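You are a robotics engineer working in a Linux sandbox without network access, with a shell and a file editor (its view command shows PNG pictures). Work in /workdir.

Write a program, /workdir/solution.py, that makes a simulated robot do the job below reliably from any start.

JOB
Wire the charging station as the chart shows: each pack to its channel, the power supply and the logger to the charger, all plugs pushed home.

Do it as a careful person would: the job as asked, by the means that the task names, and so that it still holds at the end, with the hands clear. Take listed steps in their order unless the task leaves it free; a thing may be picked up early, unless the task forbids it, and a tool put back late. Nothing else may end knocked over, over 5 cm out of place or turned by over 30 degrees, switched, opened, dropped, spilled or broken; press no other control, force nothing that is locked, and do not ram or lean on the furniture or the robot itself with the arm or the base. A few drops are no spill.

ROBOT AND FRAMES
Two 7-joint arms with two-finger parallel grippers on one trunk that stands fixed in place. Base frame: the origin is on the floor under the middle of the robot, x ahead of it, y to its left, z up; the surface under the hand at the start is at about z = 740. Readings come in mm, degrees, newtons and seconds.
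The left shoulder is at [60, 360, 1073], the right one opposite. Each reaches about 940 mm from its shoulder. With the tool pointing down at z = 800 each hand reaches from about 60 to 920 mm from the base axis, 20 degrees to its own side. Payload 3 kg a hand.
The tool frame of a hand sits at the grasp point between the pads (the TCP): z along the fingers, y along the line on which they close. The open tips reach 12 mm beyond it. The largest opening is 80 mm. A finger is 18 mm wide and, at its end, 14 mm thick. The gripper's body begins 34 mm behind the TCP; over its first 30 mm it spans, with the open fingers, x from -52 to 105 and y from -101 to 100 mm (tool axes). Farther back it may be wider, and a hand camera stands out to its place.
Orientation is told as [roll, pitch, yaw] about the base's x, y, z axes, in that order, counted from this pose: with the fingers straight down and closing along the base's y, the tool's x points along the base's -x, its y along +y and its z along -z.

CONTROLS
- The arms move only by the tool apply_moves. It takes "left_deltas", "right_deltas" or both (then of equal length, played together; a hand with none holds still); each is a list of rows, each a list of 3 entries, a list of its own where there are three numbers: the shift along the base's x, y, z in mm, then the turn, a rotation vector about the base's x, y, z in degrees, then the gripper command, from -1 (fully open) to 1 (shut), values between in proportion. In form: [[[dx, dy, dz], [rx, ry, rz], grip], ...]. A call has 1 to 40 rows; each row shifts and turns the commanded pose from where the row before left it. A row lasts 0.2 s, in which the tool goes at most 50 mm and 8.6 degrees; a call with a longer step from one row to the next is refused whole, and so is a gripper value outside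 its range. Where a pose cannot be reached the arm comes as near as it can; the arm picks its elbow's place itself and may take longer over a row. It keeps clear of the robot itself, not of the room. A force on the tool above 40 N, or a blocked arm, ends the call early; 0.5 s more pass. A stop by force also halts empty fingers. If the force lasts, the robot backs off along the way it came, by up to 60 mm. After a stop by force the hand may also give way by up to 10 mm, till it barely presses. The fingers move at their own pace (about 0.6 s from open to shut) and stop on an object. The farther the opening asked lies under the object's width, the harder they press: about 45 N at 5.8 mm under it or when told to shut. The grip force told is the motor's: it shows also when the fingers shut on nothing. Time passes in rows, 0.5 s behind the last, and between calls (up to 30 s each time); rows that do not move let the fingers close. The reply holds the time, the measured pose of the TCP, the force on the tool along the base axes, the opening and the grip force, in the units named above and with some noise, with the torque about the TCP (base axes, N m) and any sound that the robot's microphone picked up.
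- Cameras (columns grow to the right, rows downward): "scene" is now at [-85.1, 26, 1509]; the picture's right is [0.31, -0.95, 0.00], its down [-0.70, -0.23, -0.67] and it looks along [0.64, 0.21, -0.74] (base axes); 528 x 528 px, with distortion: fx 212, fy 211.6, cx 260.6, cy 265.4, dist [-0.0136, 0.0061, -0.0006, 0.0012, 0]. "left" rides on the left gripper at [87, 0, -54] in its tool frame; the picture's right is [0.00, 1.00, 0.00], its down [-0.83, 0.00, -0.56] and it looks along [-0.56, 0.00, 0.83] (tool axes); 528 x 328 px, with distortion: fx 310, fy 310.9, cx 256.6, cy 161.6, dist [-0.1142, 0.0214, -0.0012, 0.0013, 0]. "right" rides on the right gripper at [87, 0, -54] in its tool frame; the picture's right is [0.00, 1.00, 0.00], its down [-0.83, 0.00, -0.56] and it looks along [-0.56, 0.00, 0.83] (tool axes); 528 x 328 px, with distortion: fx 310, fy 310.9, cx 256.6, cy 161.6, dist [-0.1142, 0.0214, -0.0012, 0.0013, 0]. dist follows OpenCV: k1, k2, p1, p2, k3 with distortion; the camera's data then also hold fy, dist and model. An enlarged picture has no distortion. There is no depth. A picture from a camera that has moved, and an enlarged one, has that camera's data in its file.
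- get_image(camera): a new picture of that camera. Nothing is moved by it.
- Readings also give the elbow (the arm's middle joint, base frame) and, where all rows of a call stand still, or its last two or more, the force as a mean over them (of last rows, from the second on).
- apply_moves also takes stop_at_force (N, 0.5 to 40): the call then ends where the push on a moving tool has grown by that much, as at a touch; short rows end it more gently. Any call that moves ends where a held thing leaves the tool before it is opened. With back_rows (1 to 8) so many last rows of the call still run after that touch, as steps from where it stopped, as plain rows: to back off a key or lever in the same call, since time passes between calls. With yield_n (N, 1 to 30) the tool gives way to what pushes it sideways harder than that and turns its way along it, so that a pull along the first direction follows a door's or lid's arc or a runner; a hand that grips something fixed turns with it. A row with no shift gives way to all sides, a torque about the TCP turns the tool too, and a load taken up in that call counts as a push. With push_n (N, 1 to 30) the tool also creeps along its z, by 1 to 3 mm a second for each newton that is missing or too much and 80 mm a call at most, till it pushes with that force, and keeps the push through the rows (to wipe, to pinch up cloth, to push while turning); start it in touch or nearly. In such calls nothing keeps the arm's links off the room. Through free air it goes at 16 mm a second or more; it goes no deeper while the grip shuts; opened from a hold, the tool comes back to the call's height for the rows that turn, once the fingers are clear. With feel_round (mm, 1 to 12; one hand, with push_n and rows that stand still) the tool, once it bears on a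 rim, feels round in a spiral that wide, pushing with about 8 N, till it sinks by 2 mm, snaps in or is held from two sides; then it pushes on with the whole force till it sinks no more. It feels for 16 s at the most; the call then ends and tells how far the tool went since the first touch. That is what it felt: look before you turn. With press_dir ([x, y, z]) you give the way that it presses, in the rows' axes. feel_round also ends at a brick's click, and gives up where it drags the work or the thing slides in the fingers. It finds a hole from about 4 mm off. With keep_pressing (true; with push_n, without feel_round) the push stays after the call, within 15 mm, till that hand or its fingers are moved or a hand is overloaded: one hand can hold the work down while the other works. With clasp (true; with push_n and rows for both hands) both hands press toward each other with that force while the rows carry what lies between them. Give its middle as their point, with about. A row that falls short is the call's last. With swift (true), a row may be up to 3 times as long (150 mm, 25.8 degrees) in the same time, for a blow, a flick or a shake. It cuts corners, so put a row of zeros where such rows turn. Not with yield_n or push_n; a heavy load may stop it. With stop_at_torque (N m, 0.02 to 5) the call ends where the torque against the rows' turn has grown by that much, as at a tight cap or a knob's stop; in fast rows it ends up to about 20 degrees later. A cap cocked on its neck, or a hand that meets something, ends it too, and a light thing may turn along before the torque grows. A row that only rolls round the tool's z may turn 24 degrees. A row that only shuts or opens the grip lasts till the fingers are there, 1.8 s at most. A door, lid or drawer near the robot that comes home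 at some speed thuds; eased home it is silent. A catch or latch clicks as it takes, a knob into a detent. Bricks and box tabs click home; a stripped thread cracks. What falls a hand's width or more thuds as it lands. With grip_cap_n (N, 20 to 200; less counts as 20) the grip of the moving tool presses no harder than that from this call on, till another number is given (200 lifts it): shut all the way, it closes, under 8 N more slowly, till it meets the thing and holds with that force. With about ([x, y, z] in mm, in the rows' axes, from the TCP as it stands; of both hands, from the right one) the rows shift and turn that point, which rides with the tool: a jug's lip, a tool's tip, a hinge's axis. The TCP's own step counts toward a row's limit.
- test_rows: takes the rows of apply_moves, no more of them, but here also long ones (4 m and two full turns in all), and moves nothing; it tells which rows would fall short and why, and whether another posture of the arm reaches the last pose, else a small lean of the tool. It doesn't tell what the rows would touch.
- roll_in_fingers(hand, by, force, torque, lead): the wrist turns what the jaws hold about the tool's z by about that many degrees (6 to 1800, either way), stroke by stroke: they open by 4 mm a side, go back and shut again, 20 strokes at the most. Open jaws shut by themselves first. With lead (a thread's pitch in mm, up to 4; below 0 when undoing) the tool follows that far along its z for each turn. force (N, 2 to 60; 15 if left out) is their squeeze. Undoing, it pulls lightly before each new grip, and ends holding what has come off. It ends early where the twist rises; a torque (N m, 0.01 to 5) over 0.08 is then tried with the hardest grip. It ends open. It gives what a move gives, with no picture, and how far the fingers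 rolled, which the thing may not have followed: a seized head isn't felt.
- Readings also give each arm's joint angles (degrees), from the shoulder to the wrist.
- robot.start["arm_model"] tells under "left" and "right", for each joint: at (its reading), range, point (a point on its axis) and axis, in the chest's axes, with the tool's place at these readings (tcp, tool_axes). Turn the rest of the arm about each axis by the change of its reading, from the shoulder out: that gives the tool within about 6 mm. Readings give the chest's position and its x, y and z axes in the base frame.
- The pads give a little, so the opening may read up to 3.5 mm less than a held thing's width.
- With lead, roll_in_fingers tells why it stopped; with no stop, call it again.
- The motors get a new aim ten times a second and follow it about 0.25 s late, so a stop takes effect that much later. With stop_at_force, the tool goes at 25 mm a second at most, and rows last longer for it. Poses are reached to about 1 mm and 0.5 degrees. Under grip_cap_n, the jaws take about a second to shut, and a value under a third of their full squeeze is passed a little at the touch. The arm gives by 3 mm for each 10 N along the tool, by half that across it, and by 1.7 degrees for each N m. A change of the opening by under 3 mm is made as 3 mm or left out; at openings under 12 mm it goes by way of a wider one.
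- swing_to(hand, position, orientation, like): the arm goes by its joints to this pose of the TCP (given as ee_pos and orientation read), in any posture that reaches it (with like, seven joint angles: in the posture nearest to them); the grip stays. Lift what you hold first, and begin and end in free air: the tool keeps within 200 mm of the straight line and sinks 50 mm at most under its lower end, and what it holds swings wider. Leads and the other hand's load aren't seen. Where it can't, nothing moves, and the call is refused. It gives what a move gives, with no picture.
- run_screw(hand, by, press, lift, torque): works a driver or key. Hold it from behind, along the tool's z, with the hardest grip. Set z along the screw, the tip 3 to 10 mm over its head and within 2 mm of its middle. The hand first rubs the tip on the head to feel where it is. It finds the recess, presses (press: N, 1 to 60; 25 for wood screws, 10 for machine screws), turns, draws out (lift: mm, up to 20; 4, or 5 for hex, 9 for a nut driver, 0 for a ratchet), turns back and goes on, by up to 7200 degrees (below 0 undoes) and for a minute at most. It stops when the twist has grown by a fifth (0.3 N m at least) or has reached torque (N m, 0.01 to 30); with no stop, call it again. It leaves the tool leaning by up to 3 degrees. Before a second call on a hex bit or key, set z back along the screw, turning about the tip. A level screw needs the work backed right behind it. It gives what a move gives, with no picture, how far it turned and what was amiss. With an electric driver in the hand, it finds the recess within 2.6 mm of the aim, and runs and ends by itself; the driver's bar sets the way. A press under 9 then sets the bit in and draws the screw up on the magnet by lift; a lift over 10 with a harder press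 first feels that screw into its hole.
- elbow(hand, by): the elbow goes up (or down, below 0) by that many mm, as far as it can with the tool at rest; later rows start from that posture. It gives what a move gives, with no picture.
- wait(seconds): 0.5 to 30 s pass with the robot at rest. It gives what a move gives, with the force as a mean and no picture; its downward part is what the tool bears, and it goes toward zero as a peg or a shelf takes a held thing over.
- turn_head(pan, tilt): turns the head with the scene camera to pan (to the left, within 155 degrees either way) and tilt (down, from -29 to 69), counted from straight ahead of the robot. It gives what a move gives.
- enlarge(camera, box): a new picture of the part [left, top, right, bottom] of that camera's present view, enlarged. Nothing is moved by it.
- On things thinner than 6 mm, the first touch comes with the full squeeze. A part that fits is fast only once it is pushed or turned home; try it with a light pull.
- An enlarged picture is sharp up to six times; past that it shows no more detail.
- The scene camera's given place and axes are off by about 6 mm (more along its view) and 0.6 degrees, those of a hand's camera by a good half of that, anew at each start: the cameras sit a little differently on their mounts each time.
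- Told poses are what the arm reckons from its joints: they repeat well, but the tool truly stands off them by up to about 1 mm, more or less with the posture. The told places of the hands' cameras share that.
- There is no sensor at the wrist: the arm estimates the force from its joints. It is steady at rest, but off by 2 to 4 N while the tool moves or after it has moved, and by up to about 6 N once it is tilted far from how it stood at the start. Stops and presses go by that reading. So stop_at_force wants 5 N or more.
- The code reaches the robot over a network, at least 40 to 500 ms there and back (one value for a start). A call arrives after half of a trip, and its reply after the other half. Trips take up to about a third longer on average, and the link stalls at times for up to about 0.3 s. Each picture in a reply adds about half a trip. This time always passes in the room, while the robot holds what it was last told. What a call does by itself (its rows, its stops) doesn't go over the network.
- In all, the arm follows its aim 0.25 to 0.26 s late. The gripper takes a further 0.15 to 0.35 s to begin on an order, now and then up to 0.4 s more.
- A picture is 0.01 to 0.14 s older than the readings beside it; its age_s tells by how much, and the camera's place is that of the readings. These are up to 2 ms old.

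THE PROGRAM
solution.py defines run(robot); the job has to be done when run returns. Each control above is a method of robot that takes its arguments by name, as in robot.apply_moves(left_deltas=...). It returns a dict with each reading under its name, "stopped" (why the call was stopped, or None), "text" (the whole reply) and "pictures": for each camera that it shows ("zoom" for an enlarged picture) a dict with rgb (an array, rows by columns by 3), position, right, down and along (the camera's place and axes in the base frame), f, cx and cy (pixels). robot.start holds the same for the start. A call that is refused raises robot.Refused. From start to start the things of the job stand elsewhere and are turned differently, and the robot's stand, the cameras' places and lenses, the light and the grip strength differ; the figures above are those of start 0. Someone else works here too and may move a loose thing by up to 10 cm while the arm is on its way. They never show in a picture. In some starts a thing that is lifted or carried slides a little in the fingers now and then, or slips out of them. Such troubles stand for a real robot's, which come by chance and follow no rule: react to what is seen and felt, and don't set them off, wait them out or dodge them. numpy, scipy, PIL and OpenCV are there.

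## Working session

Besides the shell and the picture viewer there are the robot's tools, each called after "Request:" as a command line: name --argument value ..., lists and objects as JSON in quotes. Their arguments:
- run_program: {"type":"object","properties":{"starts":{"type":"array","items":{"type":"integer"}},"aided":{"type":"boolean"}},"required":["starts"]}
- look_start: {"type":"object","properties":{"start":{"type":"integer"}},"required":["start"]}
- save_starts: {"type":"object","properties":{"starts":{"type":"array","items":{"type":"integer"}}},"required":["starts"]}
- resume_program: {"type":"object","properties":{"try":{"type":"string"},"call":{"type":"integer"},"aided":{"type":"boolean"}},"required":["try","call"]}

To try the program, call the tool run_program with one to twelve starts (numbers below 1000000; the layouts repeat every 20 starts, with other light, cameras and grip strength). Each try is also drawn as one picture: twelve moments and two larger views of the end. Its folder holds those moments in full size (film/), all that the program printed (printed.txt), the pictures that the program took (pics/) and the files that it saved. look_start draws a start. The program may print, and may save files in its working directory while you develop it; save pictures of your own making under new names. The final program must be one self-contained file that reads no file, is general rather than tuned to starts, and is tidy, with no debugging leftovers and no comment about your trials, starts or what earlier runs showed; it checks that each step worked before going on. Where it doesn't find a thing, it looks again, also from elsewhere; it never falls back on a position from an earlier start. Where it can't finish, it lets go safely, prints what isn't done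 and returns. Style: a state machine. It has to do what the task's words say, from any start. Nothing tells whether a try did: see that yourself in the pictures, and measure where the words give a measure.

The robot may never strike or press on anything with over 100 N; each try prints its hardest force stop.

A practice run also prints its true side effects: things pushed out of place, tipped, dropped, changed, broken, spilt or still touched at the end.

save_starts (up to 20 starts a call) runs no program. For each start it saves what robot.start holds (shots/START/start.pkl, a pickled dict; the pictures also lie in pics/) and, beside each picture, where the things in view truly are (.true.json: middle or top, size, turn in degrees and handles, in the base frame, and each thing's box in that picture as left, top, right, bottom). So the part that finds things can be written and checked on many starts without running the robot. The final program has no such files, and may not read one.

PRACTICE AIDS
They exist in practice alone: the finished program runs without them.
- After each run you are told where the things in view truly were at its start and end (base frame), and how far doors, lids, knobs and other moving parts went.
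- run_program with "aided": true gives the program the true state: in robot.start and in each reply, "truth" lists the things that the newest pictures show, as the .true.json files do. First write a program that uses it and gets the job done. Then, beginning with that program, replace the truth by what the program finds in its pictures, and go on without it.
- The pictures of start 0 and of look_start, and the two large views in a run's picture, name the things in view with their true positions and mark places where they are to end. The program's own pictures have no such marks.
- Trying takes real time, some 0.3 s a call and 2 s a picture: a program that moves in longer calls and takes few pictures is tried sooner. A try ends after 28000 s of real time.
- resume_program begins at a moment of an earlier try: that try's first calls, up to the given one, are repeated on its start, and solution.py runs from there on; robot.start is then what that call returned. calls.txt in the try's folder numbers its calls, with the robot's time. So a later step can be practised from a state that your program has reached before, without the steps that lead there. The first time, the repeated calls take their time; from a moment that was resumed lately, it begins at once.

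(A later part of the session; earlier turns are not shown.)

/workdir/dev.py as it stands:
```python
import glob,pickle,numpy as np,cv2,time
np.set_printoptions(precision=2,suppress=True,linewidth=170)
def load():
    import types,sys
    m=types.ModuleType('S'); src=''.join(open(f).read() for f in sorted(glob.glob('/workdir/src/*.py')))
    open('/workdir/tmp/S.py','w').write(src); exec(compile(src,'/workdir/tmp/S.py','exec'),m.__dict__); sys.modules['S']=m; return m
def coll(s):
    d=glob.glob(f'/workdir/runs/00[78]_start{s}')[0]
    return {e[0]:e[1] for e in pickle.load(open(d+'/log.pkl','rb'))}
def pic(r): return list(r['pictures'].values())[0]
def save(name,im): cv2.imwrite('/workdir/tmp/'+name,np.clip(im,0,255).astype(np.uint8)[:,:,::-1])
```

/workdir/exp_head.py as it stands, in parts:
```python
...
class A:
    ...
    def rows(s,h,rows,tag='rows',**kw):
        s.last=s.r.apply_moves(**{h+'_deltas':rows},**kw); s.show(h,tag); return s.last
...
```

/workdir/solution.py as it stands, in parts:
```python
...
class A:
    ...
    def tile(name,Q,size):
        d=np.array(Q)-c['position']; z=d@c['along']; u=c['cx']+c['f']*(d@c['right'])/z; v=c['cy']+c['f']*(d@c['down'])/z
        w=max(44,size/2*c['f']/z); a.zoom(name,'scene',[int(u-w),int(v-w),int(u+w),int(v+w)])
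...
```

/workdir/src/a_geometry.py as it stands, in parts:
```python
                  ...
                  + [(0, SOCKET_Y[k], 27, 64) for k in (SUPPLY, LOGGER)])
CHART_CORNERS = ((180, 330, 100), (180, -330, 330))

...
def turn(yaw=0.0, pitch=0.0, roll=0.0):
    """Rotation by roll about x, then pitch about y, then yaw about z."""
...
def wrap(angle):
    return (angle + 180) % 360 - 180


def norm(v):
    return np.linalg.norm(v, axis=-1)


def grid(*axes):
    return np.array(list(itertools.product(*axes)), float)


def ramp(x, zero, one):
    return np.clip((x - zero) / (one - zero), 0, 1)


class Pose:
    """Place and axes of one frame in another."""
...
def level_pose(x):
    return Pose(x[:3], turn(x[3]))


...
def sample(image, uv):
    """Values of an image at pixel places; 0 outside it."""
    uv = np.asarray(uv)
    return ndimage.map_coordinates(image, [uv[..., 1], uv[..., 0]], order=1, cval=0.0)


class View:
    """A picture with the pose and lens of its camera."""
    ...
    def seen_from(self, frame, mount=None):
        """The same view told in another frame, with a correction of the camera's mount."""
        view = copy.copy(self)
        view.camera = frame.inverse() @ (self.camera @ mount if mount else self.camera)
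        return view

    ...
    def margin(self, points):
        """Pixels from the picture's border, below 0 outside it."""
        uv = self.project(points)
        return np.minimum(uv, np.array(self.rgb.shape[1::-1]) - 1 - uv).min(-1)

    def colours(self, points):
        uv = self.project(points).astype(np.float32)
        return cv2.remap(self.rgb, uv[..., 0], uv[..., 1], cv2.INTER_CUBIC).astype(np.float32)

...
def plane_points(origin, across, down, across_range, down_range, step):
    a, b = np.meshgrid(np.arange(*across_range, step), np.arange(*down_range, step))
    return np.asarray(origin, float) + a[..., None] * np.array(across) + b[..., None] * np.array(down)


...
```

View /workdir/tmp/a.png

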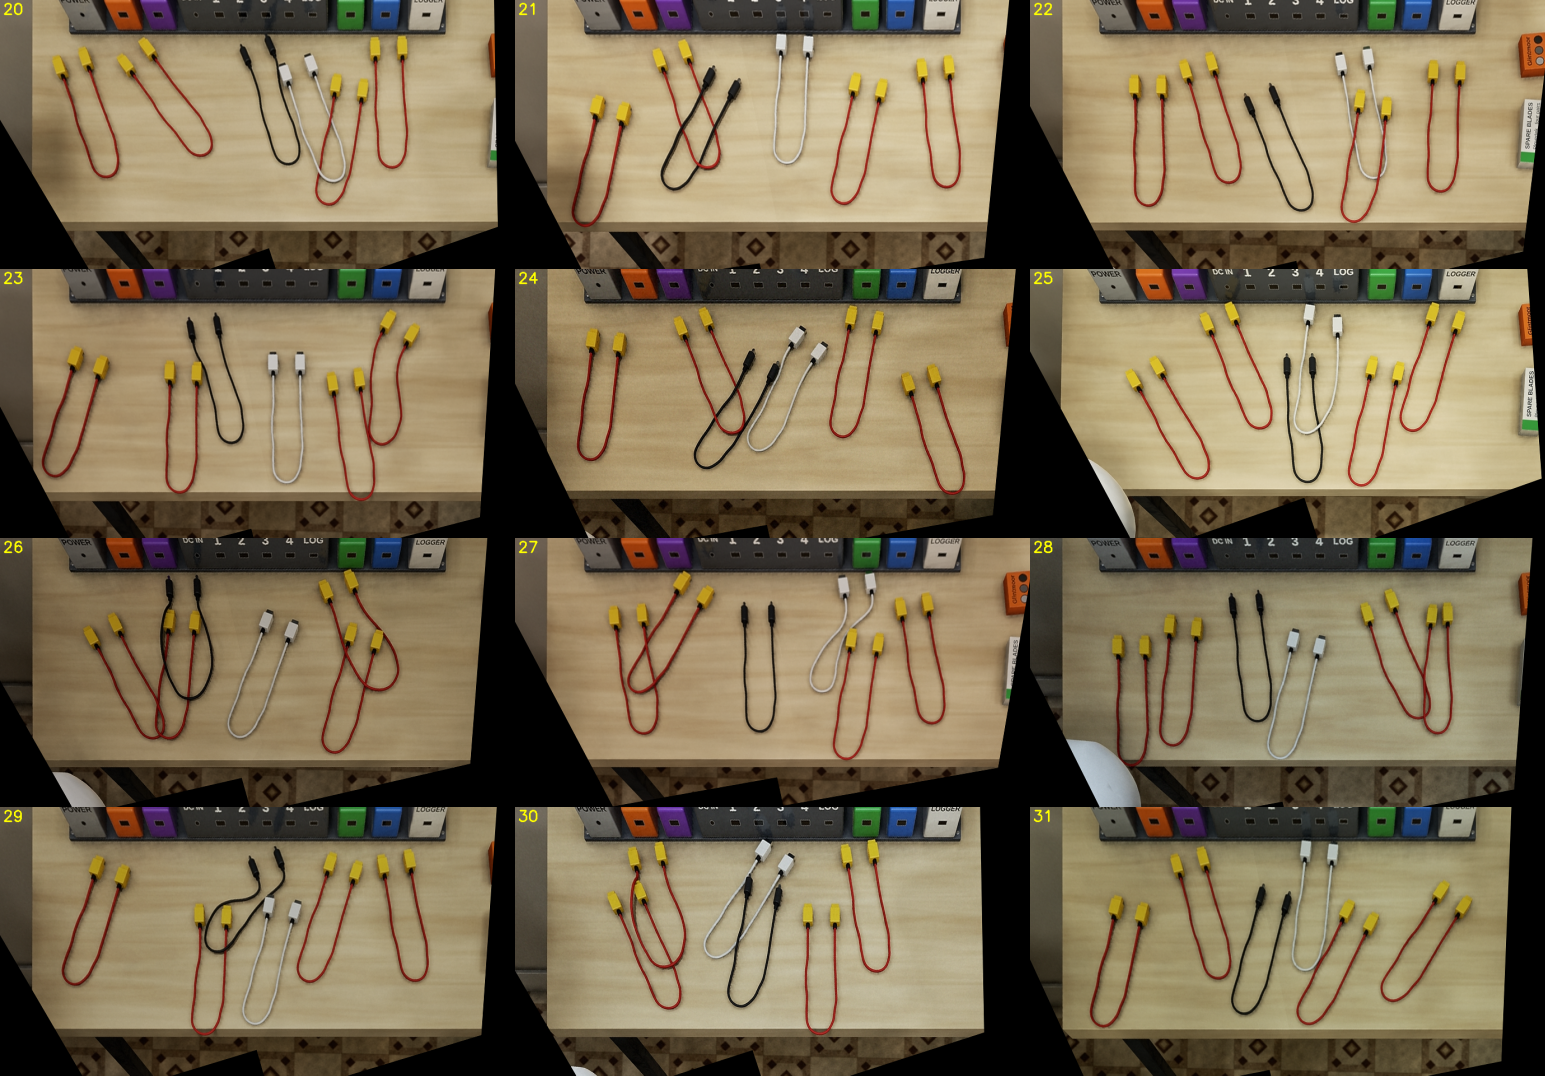

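View /workdir/tmp/b.png

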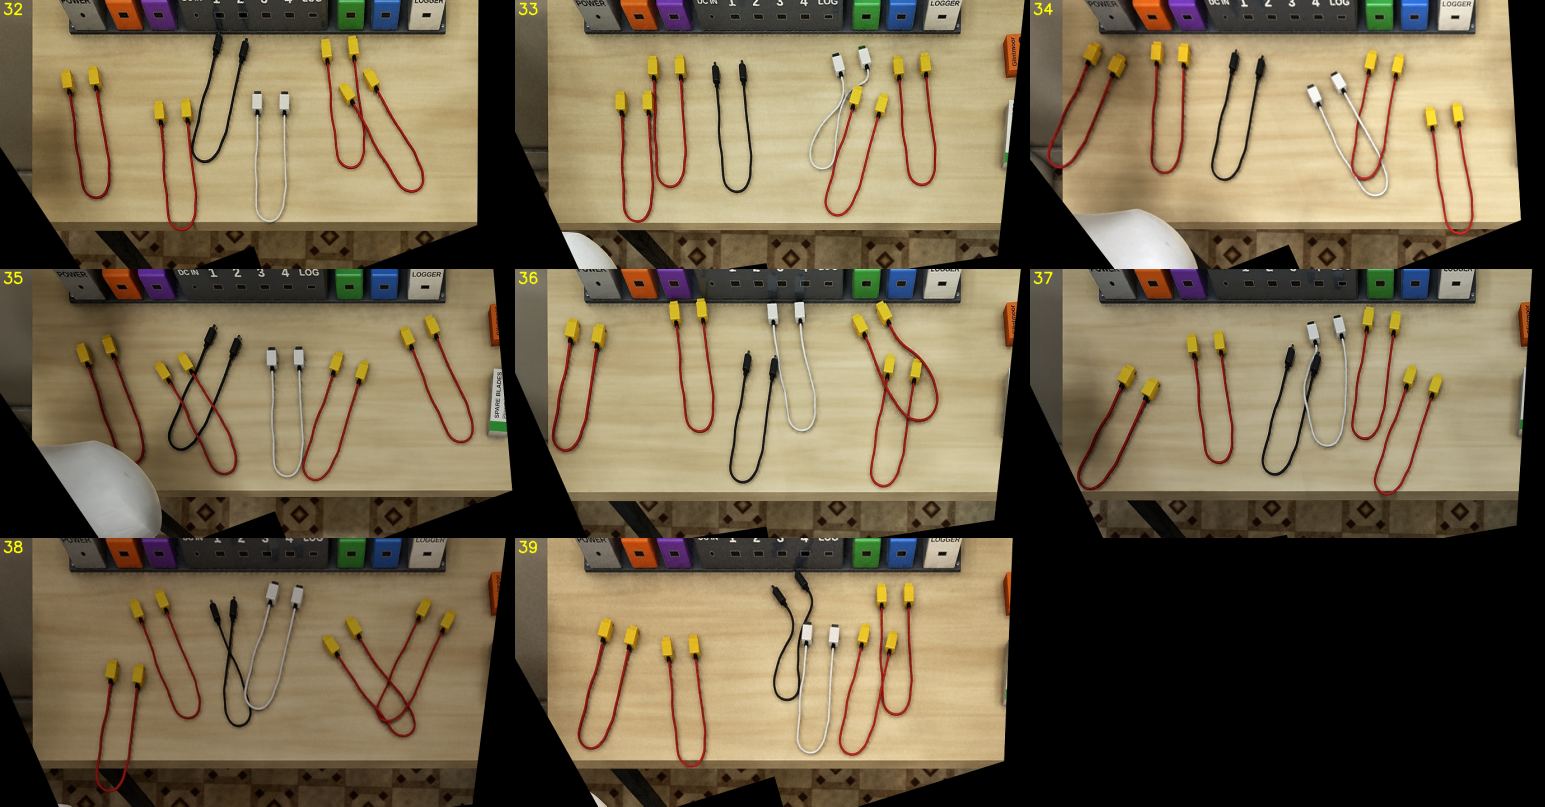

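```bash
cd /workdir && cat > src/c_leads.py <<'E'
# --------------------------------------------------------------------------
# Seeing plugs and cords
# --------------------------------------------------------------------------
def colour_classes(rgb, on_wood, blur):
    """Share of each lead colour in each pixel, judged against the wood around it."""
    rgb = np.maximum(cv2.GaussianBlur(np.asarray(rgb, np.float32), (0, 0), 0.5), 0) + 3
    r, g, b = np.moveaxis(rgb, -1, 0)
    redness, yellowness = 1 - g / r, 1 - b / g
    wood = on_wood & (yellowness > 0.13) & (yellowness < 0.5) & (redness > 0) & (redness < 0.27) & (r > 35)
    typical = np.median(rgb[wood], 0) if wood.sum() > 50 else np.array([130.0, 110.0, 75.0])
    wood = (wood & (b / r < 1.12 * typical[2] / typical[0])).astype(np.float32)
    local = ((cv2.GaussianBlur(rgb * wood[..., None], (0, 0), blur) + 0.01 * typical)
             / (cv2.GaussianBlur(wood, (0, 0), blur) + 0.01)[..., None])
    light = r / local[..., 0]
    black = ramp(light, 0.55, 0.25)
    yellow = ramp(yellowness - 1 + typical[2] / typical[1], 0.12, 0.36) * ramp(redness, 0.55, 0.42) * ramp(light, 0.3, 0.45)
    red = ramp(redness, 0.28, 0.55) * ramp(yellowness, 0.7, 0.5) * ramp(light, 0.15, 0.3)
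    white = ramp(b / r * local[..., 0] / local[..., 2], 1.06, 1.28) * ramp(light, 0.45, 0.7)
    return {'yellow': yellow, 'red': red, 'white': white, 'black': black * (1 - red)}


def bar_surface(rear, front, width, height, squareness, spacing):
    """Middles and outward area vectors of patches that cover a rounded bar along x."""
    half = np.array([front - rear, width, height]) / 2
    middles, areas = [], []
    for axis, side in itertools.product(range(3), (-1, 1)):
        ticks = [[side] if k == axis else np.linspace(-1, 1, max(2, round(2 * half[k] / spacing)) + 1) for k in range(3)]
        p = np.stack(np.meshgrid(*ticks, indexing='ij'), -1).squeeze(axis)
        section = (abs(p[..., 1]) ** squareness + abs(p[..., 2]) ** squareness) ** (1 / squareness)
        p = half * p / ((abs(p[..., 0]) ** 20 + section ** 20) ** (1 / 20))[..., None]
        middle = (p[1:, 1:] + p[:-1, :-1] + p[1:, :-1] + p[:-1, 1:]).reshape(-1, 3) / 4
        area = np.cross(p[1:, 1:] - p[:-1, :-1], p[1:, :-1] - p[:-1, 1:]).reshape(-1, 3) / 2
        middles.append(middle + [(rear + front) / 2, 0, 0])
        areas.append(area * np.sign((area * middle).sum(1))[:, None])
    return np.vstack(middles), np.vstack(areas)


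def plug_parts(kind, spacing):
    """Surfaces of a plug as (colour, weight, middles, areas); the body comes first."""
    rear, shoulder, tip, width = PLUG_SIZE[kind]
    parts = [(kind, 1.0, (rear, shoulder, width, PLUG_HEIGHT, 2 if kind == 'black' else 14)),
             ('black', 1.0, (rear - RELIEF, rear, 7, 7, 2)),
             (CORD_COLOUR[kind], 1.5, (rear - RELIEF - 12, rear - RELIEF, 4, 4, 2))]
    if kind == 'yellow':
        parts.append((kind, 0.6, (shoulder, tip, 14, 7, 14)))
    return [(colour, weight, *bar_surface(*bar, spacing)) for colour, weight, bar in parts]


def cover(view, field, middles, areas, places, axes):
    """Sum of a field over the outline of a surface, for many poses; and the outline's area."""
    points = middles @ axes.transpose(0, 2, 1) + places[:, None]
    sight = view.camera.pos - points
    distance = norm(sight)
    facing = np.maximum((areas @ axes.transpose(0, 2, 1) * sight).sum(-1), 0) / distance
    facing *= (norm(view.camera.pos - places.mean(0)) / distance) ** 2
    return (sample(field, view.project(points)) * facing).sum(1), facing.sum(1)


def climb(score, start, steps, rounds):
    """Maximise a function of many parameter rows at once, by ever finer patterns."""
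    best, steps = np.array(start, float), np.array(steps, float)
    pattern = grid(*[(0, -1, 1)] * len(best))
    for _ in range(rounds):
        for _ in range(8):
            values = score(best + pattern * steps)
            if values.argmax() == 0:
                break
            best = best + pattern[values.argmax()] * steps
        steps /= 2
    return best, values.max()


class TableMap:
    """The table top as seen from one place, laid out flat and sorted into colours."""

    def __init__(self, views, x_range, y_range, step):
        self.camera, self.step = views[0].camera, step
        self.corner = np.array([x_range[1], y_range[1], CORD_RADIUS])
        points = plane_points(self.corner, [0, -1, 0], [-1, 0, 0], (0, np.ptp(y_range)), (0, np.ptp(x_range)), step)
        margins = np.array([view.margin(points) for view in views])
        self.rgb = np.choose(margins.argmax(0)[..., None], [view.colours(points) for view in views])
        x, y = points[..., 0], points[..., 1]
        seen = margins.max(0) > 1
        station = (x > -7.5) & (abs(y) < 345)
        table = seen & ~station & (x > TABLE_FRONT) & (y < TABLE_LEFT)
        self.classes = colour_classes(self.rgb, table, 10 / step)
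        size = int(34 / step)
        bulky = cv2.morphologyEx((self.classes['white'] + self.classes['black'] > 0.4).astype(np.uint8),
                                 cv2.MORPH_OPEN, np.ones((size, size), np.uint8))
        self.bulky = table & (cv2.dilate(bulky, np.ones((size // 2, size // 2), np.uint8)) > 0)
        table &= ~self.bulky
        for colour, where in (('yellow', seen & (x < 2)), ('red', seen & (x < 12)), ('white', table), ('black', table)):
            self.classes[colour] = self.classes[colour] * where
        self.bare = table * np.clip(1 - sum(self.classes.values()), 0, 1)

    def project(self, points):
        sight = np.asarray(points, float) - self.camera.pos
        flat = self.camera.pos[:2] + sight[..., :2] * ((CORD_RADIUS - self.camera.pos[2]) / sight[..., 2])[..., None]
        return (self.corner[:2] - flat)[..., ::-1] / self.step

    def place(self, uv, z):
        """The point at height z that shows at a pixel."""
        flat = self.corner[:2] - np.asarray(uv, float)[..., ::-1] * self.step
        share = (self.camera.pos[2] - np.asarray(z, float)) / (self.camera.pos[2] - CORD_RADIUS)
        xy = self.camera.pos[:2] + (flat - self.camera.pos[:2]) * share[..., None]
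        return np.concatenate([xy, np.broadcast_to(z, xy.shape[:-1])[..., None]], -1)

    def outline(self, points, grow=0.0):
        mask = np.zeros(self.bare.shape, np.uint8)
        cv2.fillConvexPoly(mask, cv2.convexHull(np.round(self.project(points)).astype(np.int32)), 1)
        size = 2 * int(grow / self.step) + 1
        return cv2.dilate(mask, np.ones((size, size), np.uint8)) > 0

    def fields(self, kind, spacing, taken=None):
        """Evidence for and against each part of a plug of this kind, pixel by pixel."""
        fields = {}
        for colour in {kind, 'black', CORD_COLOUR[kind]}:
            others = sum(share for name, share in self.classes.items() if name != colour)
            field = self.classes[colour] - self.bare - 0.25 * others
            if taken is not None:
                field = np.where(taken, -0.5, field)
            fields[colour] = cv2.GaussianBlur(field.astype(np.float32), (0, 0), 0.45 * spacing / self.step)
        return fields

    def fit_plug(self, kind, fields, spacing, starts):
        """Best pose of a plug lying flat, from rows of (x, y, heading); with the share that shows."""
        parts = plug_parts(kind, spacing)

        def covers(rows, chosen):
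            places = np.c_[rows[:, :2], np.full(len(rows), PLUG_HEIGHT / 2)]
            axes = np.array([turn(heading) for heading in rows[:, 2]])
            return [(weight, *cover(self, fields[colour], middles, areas, places, axes))
                    for colour, weight, middles, areas in chosen]

        def score(rows):
            return sum(weight * total for weight, total, _ in covers(rows, parts))

        values = score(starts)
        first = starts[values.argmax()]
        other = abs(wrap(starts[:, 2] - first[2])) > 50
        seeds = [first] + ([starts[other][values[other].argmax()]] if other.any() else [])
        best, _ = max((climb(score, seed, (2, 2, 8), 4) for seed in seeds), key=lambda result: result[1])
        sums = covers(best[None], parts)
        quality = sum(w * total[0] for w, total, _ in sums) / sum(w * area[0] for w, _, area in sums)
        return level_pose([best[0], best[1], PLUG_HEIGHT / 2, wrap(best[2])]), quality

    def find_plugs(self, kind):
        """All loose plugs of a kind as (pose, quality), the clearest first."""
        taken = np.zeros(self.bare.shape, bool)
        found = []
        for _ in range(14):
            blobs = cv2.GaussianBlur((self.classes[kind] * ~taken).astype(np.float32), (0, 0), 6 / self.step)
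            if blobs.max() < 0.42:
                break
            x, y, _ = self.place(np.unravel_index(blobs.argmax(), blobs.shape)[::-1], PLUG_HEIGHT / 2)
            starts = np.array([(*((x, y, 0) + turn(heading) @ (along, across, 0))[:2], heading)
                               for heading, along, across in grid(range(0, 360, 20), (-2, 4, 10), (-3, 0, 3))])
            pose, quality = self.fit_plug(kind, self.fields(kind, 3.0, taken), 3.0, starts)
            if quality > 0.3:
                found.append((pose, quality))
                taken |= self.outline(pose(plug_corners(kind)))
            taken |= self.outline(grid((x - 6, x + 6), (y - 6, y + 6), [PLUG_HEIGHT / 2]))
        return sorted(found, key=lambda plug: -plug[1])

    def follow_cord(self, kind, poses):
        """Follow the cord from the first plug. For each other plug: (cost, pixel path) of a cord to it."""
        own = cv2.GaussianBlur(self.classes[CORD_COLOUR[kind]].astype(np.float32), (0, 0), 1.0)
        toll = (1 - ramp(own, 0.1, 0.85)) * (0.55 + 1.2 * self.bare)
        tails = self.project([pose([[PLUG_SIZE[kind][0] - RELIEF - back, 0, 0] for back in (2, 8)]) for pose in poses])
        outward = np.arctan2(*(tails[:, 1] - tails[:, 0]).T[::-1])
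        stride, bends = 4.0, np.radians([-32, -20, -12, -6, -2.5, 0, 2.5, 6, 12, 20, 32])
        starts = grid((-2, 0, 2), (-2, 0, 2), (-0.25, 0, 0.25))
        uv, angle, cost = tails[0, 0] + starts[:, :2], outward[0] + starts[:, 2], 0.1 * norm(starts)
        history, best = [(uv, None)], [(np.inf, 0, 0)] * len(poses)
        for n in range(1, int((CORD_LENGTH + 70) / stride)):
            parent = np.repeat(np.arange(len(cost)), len(bends))
            bend = np.tile(bends, len(cost))
            angle = angle[parent] + bend
            uv = uv[parent] + stride / self.step * np.c_[np.cos(angle), np.sin(angle)]
            cost = cost[parent] + 0.55 + sample(toll - 0.55, uv) + 9 * bend ** 2
            order = np.argsort(cost)
            cells = np.round(np.c_[uv[order] * self.step / 2, angle[order] / 0.15]).astype(np.int64)
            keep = order[np.sort(np.unique(cells @ [1 << 40, 1 << 20, 1], return_index=True)[1])[:320]]
            uv, angle, cost = uv[keep], angle[keep], cost[keep]
            history.append((uv, parent[keep]))
            wrong_length = min(((n * stride + 4 - CORD_LENGTH) / 22) ** 2, 30)
            for k in range(1, len(poses)):
                gap = norm(uv - tails[k, 0]) * self.step
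                total = cost + wrong_length + 0.35 * gap + 3 * (1 + np.cos(angle - outward[k]))
                best[k] = min(best[k], (total.min(), n, total.argmin()))
        results = []
        for total, n, i in best[1:]:
            path = []
            for uv, parent in history[n::-1]:
                path.append(uv[i])
                i = None if parent is None else parent[i]
            results.append((total, np.array(path[::-1])))
        return results


def plug_corners(kind):
    rear, shoulder, tip, width = PLUG_SIZE[kind]
    return np.vstack([grid((rear, shoulder), (-width / 2, width / 2), (-PLUG_HEIGHT / 2, PLUG_HEIGHT / 2)),
                      grid([tip], (1.5 - width / 2, width / 2 - 1.5), (-3, 3))])


E
python3 - <<'E'
s=open('/workdir/src/a_geometry.py').read()
s=s.replace("CHART_CORNERS =","""TABLE_FRONT, TABLE_LEFT = -335.0, 398.0
# Along a plug from its middle: rear of the body, shoulder, tip; then its width.
PLUG_SIZE = {'yellow': (-17.0, 9.0, 17.0, 17.0), 'white': (-17.5, 8.5, 17.5, 17.0), 'black': (-18.0, 8.0, 18.0, 12.0)}
PLUG_HEIGHT, RELIEF = 12.0, 7.0
CORD_COLOUR = {'yellow': 'red', 'white': 'white', 'black': 'black'}
CORD_RADIUS, CORD_LENGTH = 2.0, 400.0
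CHART_CORNERS =""")
open('/workdir/src/a_geometry.py','w').write(s)
E
cat > t4.py <<'E'
from dev import *
import sys
S=load()
F=pickle.load(open('tmp/frames.pkl','rb'))
ims=[]
COL={'yellow':(0,0,255),'white':(255,0,255),'black':(0,255,0)}
for s in map(int,sys.argv[1:]):
    L=coll(s); f=F[s]; fr=S.Pose(f[0],f[1]); vs=[S.View(pic(L[n])).seen_from(fr,S.Pose(f[2],f[3])) for n in('t0','t1')]
    t=time.time(); M=S.TableMap(vs,(-380,20),(-440,440),1.0); t0=time.time()-t
    im=np.ascontiguousarray(np.clip(M.rgb,0,255).astype(np.uint8))
    T=[x for n in ('full','t0','t1') for x in L[n]['truth'] if 'plug' in x['name']]
    msg=''
    for kind in COL:
        P=M.find_plugs(kind)
        msg+=f' {kind} '+' '.join('%.2f'%q for _,q in P)
        for p,q in P: cv2.polylines(im,[cv2.convexHull(M.project(p(S.plug_corners(kind))).astype(np.int32))],True,COL[kind],1)
        P=[p for p,q in P[:8 if kind=='yellow' else 2]]
        for i,p in enumerate(P):
            R=M.follow_cord(kind,[p]+P[:i]+P[i+1:]); R.sort(key=lambda r:r[0])
            msg+=' [%.0f/%.0f %d]'%(R[0][0],R[1][0] if len(R)>1 else 0,len(R[0][1])*4)
            cv2.polylines(im,[np.round(R[0][1]).astype(np.int32)],False,COL[kind],1)
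    print(s,msg,'%.1f %.1f'%(t0,time.time()-t))
    c=M.classes; o=c['yellow'][...,None]*np.array([255,255,0])+c['red'][...,None]*np.array([255,0,0])+c['white'][...,None]*255+c['black'][...,None]*np.array([0,160,255])+M.bare[...,None]*50
    ims.append(np.hstack([im,o]))
save('a.png',np.vstack(ims[:3]))
E
python3 t4.py 26 35 37
```

```text
26  yellow 0.82 0.81 0.81 0.81 0.81 0.81 0.80 0.79 [9/21 400] [8/8 392] [8/21 404] [6/20 404] [7/8 420] [6/8 404] [7/23 404] [6/8 404] white 0.73 0.71 [7/0 404] [7/0 404] black 0.78 0.77 [6/0 400] [6/0 400] 0.2 1.7
35  yellow 0.84 0.84 0.81 0.80 0.80 0.79 0.79 0.79 [53/81 8] [53/63 8] [7/47 400] [7/64 404] [6/42 404] [7/45 404] [7/59 404] [7/55 408] white 0.79 0.74 0.70 0.68 0.33 [36/0 40] [49/0 8] black 0.84 0.82 0.36 [10/0 400] [11/0 400] 0.2 1.8
37  yellow 0.85 0.85 0.81 0.79 0.79 0.79 0.79 0.78 [6/42 404] [6/53 400] [7/28 408] [6/37 404] [6/49 404] [6/42 408] [6/60 408] [7/44 404] white 0.70 0.70 [9/0 404] [8/0 404] black 0.84 0.81 [9/0 400] [9/0 408] 0.2 1.7
```

View /workdir/tmp/a.png

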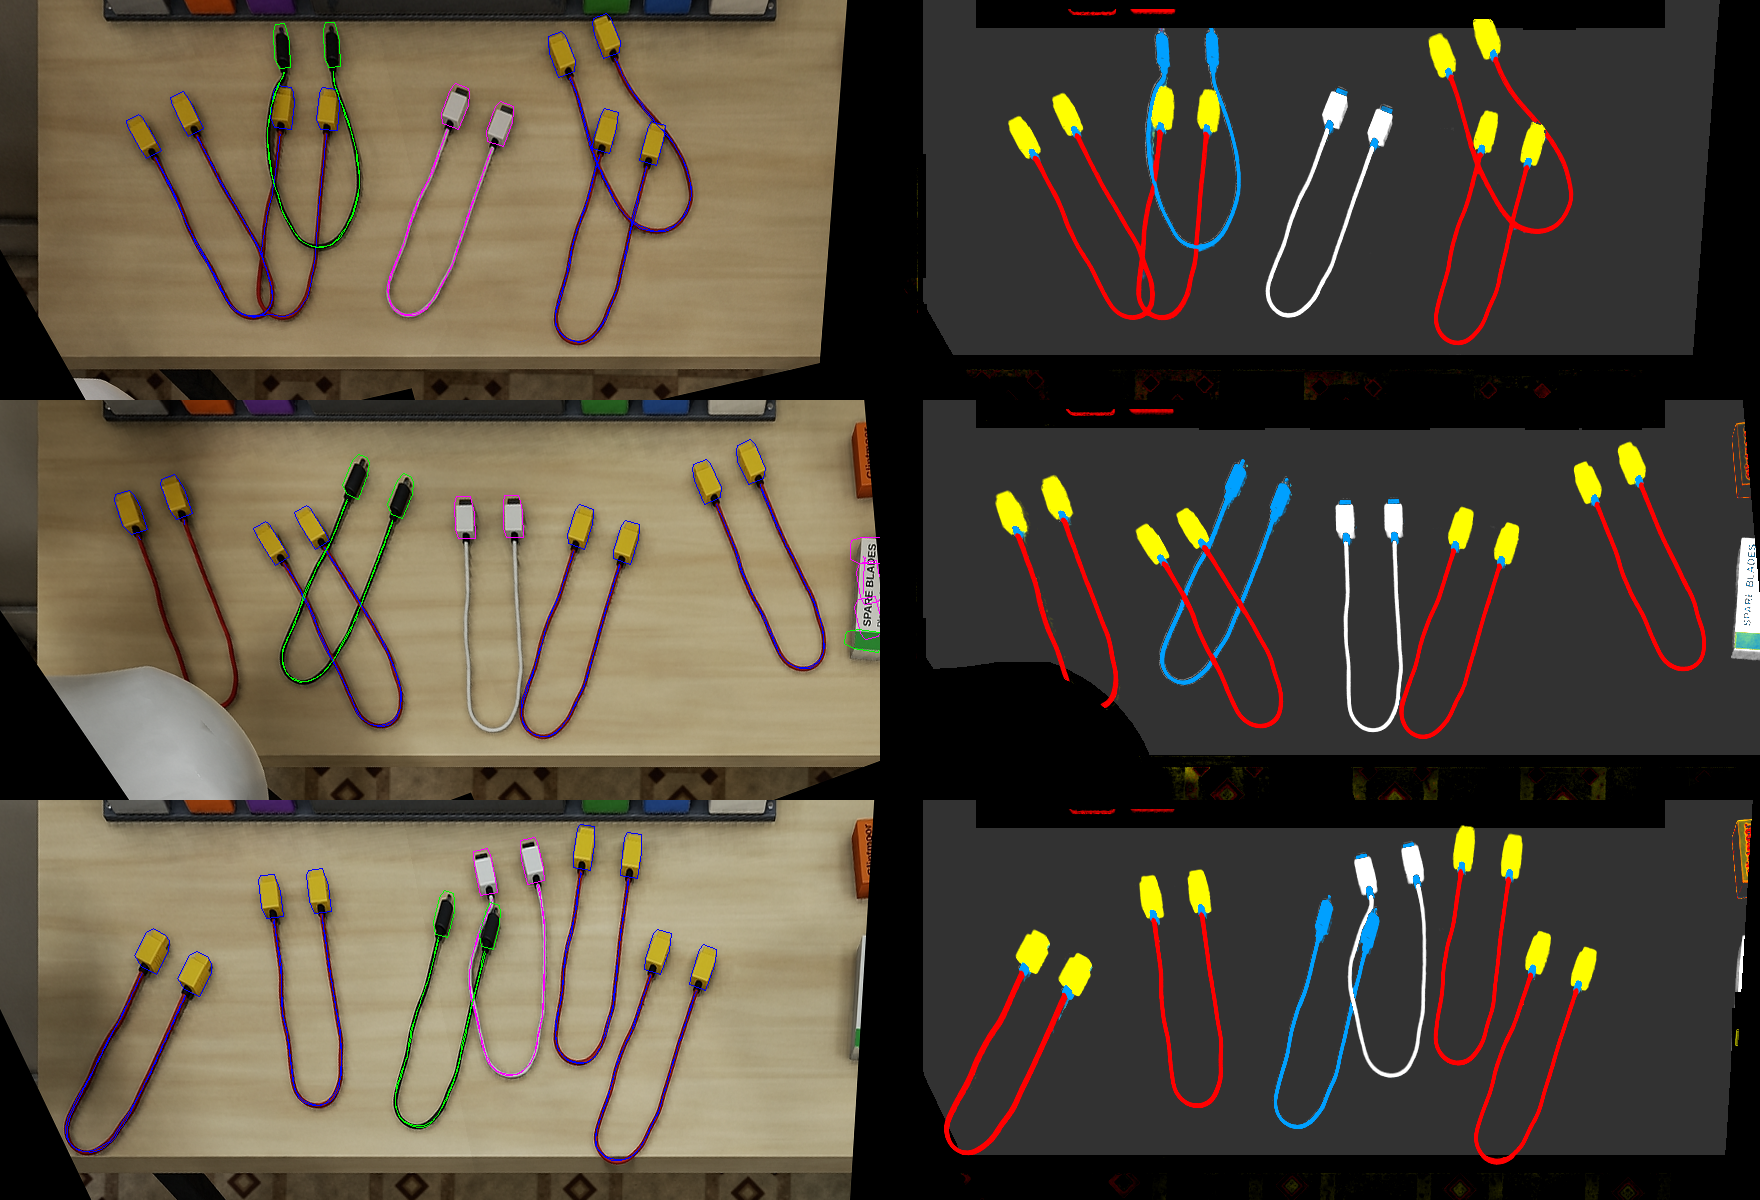

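```bash
cd /workdir && tail -32 runs/006_start0/printed.txt | cut -c1-230; grep -n -i "feel\|first touch" runs/005_start0/printed.txt | cut -c1-330; grep -n "feel_round" runs/005_start0/solution.py; python3 - <<'E'
import json,glob,pickle
T=json.load(open(glob.glob('shots/2/pics/*scene.true.json')[0]))
T=T if isinstance(T,list) else T.get('things',T)
for t in T:
    if 'plug' not in t['name'] and 'lead' not in t['name']: print(t)
L=pickle.load(open('runs/006_start0/log.pkl','rb')); print(L[-1][2].keys()); print(L[-1][2]['text']); print(L[-1][1].keys())
E
```

```text
go [721.  398.3 782.8] [721.7, 398.4, 782.4] [0.1, -14.8, 0.0] w 16.0 44.8 F [0.1, 2.0, -1.3] None []
go [721.  398.3 782.8] [720.5, 398.1, 782.6] [-0.4, -15.0, 0.2] w 16.0 45.1 F [1.0, 1.9, -0.8] None []
go [721.  398.3 782.8] [721.7, 398.6, 783.4] [0.1, -14.8, 0.0] w 16.0 45.1 F [1.5, 1.5, -1.0] None []
PUSH (-1.1, 0) [733.9, 399.0, 782.8] [0.5, -14.7, 0.0] w 16.0 44.7 F [-4.7, 1.6, -0.7] stopped in row 30 (left hand): the force on the tool changed by as much as was asked; the commanded pose now lies on the row's line, as far alo
   truth in [741.0, 400.0, 772.0] -90.0 90 [17.0, 12.0, 34.0]
pull [733.8, 398.9, 782.6] [0.3, -15.1, 0.1] w 16.0 45.1 F [-0.6, 2.8, -3.6] None []
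pull [733.8, 399.0, 782.6] [0.2, -15.2, 0.1] w 16.0 45.1 F [3.0, 2.0, -4.5] None []
pull [733.7, 399.0, 782.6] [0.2, -15.3, 0.1] w 16.0 44.7 F [6.1, 2.6, -5.5] None []
pull [733.7, 398.9, 782.6] [0.3, -15.4, 0.2] w 16.0 45.2 F [8.6, 3.4, -6.2] None []
pull [732.7, 399.1, 782.4] [0.2, -15.4, 0.1] w 16.0 45.2 F [10.1, 2.5, -6.7] None []
pull [732.1, 398.9, 782.4] [0.2, -15.4, 0.1] w 16.0 45.2 F [10.4, 1.9, -6.7] None []
pull [730.8, 399.0, 782.4] [0.2, -15.4, 0.1] w 16.0 44.5 F [10.7, 1.4, -6.9] None []
pull [726.5, 398.6, 782.7] [0.2, -15.1, 0.1] w 16.0 45.0 F [1.0, 1.0, -3.4] None ['heard: pop']
pull [725.2, 398.3, 782.5] [0.2, -15.1, 0.1] w 16.0 45.4 F [1.2, 0.3, -3.7] None []
go [721.  398.3 782.8] [721.4, 398.7, 783.9] [0.1, -15.0, 0.1] w 16.0 45.2 F [1.8, -0.3, -1.4] None []
go [721.  399.4 782.8] [720.8, 399.6, 782.6] [0.1, -14.9, 0.1] w 16.0 45.5 F [2.1, -0.1, -1.7] None []
go [721.  399.4 782.8] [721.0, 398.9, 782.4] [-0.4, -15.1, -0.3] w 16.0 45.2 F [1.9, 0.3, -1.6] None []
go [721.  399.4 782.8] [720.9, 399.5, 783.4] [0.1, -15.0, 0.1] w 16.0 45.0 F [1.8, 0.4, -1.4] None []
go [721.  399.4 782.8] [720.8, 399.5, 782.2] [0.1, -15.0, 0.1] w 16.0 45.1 F [1.8, 0.4, -1.0] None []
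go [721.  399.4 782.8] [720.9, 399.5, 783.2] [0.1, -15.0, 0.1] w 16.0 44.8 F [1.7, 0.1, -1.0] None []
PUSH (0, 0) [734.0, 399.6, 782.5] [0.1, -14.8, 0.1] w 16.0 45.5 F [-2.9, 0.2, -0.8] stopped in row 28 (left hand): the force on the tool changed by as much as was asked; the commanded pose now lies on the row's line, as far along 
   truth in [741.0, 400.0, 772.0] -90.0 90 [17.0, 12.0, 34.0]
pull [734.0, 399.7, 782.5] [0.0, -14.8, 0.0] w 16.0 44.8 F [-1.5, 0.2, -0.6] None []
pull [734.0, 399.6, 782.5] [0.1, -14.9, 0.1] w 16.0 45.5 F [1.9, 0.8, -1.3] None []
pull [733.9, 399.6, 782.5] [0.1, -15.0, 0.1] w 16.0 45.0 F [5.0, 1.4, -2.1] None []
pull [733.2, 399.1, 782.6] [0.1, -14.9, 0.1] w 16.0 44.7 F [7.5, 0.3, -4.3] None []
pull [732.9, 399.1, 782.6] [0.1, -15.0, 0.1] w 16.0 45.2 F [7.7, 0.3, -3.1] None []
pull [731.2, 399.4, 782.5] [0.1, -14.9, 0.1] w 16.0 45.3 F [7.7, 0.8, -4.5] None []
pull [731.1, 399.4, 782.5] [0.1, -15.1, 0.1] w 16.0 45.0 F [8.1, 0.5, -3.1] None []
pull [726.4, 399.0, 782.7] [0.0, -14.8, 0.1] w 16.0 44.8 F [-0.9, 0.3, -1.0] None ['heard: pop']
pull [725.4, 398.9, 782.4] [0.1, -14.8, 0.1] w 16.0 45.1 F [0.3, -0.2, -1.0] None []
go [721.  399.4 782.8] [720.8, 399.8, 783.4] [-0.1, -15.3, -0.2] w 16.0 45.0 F [0.9, 0.0, -0.9] None []
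59:feel [734.2, 194.5, 782.9] [0.2, -12.6, -0.1] w 16.0 45.2 F [-2.3, -0.2, -2.2] stopped in row 10 (left hand): it sank and bears again, or is held from two sides; the commanded pose is now the measured one ['the left tool went since the first touch: [8.4, 3.0, 2.1]', 'heard: snap', 'stops so far: 1, the hardest at 40 N', 'stop
54:        a.rows(h,[[[0,0,0],[0,0,0],g]]*10,'feel',push_n=28,press_dir=[1,0,0],feel_round=4)
dict_keys(['stopped', 'text', 't', 'left_ee_pos', 'left_orientation', 'left_wrist_force', 'left_mean force', 'left_wrist_torque', 'left_width', 'left_finger_force', 'left_joint angles', 'left_elbow', 'right_ee_pos', 'right_orientation', 'right_wrist_force', 'right_mean force', 'right_wrist_torque', 'right_width', 'right_finger_force', 'right_joint angles', 'right_elbow', "left joints allow a turn about the tool's z of", 'chest position', 'chest axes', 'head pan, tilt', 'truth', 'pictures'])
t: 306.8
left_ee_pos: [720.8, 399.8, 783.4]
left_orientation: [-0.1, -15.3, -0.2]
left_wrist_force: [0.9, 0.0, -0.9]
left_mean force: [0.43, -0.35, -0.57]
left_wrist_torque: [-0.06, -0.03, -0.07]
left_width: 16.0
left_finger_force: 45.0
left_joint angles: [-11.6, 41.0, 7.2, 110.9, -11.9, 13.4, 4.2]
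left_elbow: [326.0, 404.0, 1257.9]
right_ee_pos: [499.6, -329.9, 1000.1]
right_orientation: [0.0, 0.0, 0.0]
right_wrist_force: [-0.7, 3.8, -2.1]
right_mean force: [-0.62, 3.81, -2.39]
right_wrist_torque: [-0.01, -0.27, -0.12]
right_width: 80.0
right_finger_force: 0.1
right_joint angles: [15.7, -13.2, -11.7, 144.3, -3.5, 48.6, 6.6]
right_elbow: [71.0, -373.9, 1399.0]
left joints allow a turn about the tool's z of: [250.0, -160.0]
chest position: [-0.1, -0.0, 1073.0]
chest axes: [[1.0, 0.0, 0.0], [0.0, 1.0, 0.0], [0.0, 0.0, 1.0]]
head pan, tilt: [18.2, 47.6]
dict_keys(['stopped', 'text', '3.09 times; it has an f, cx and cy of its own', 'truth', 'pictures'])
```

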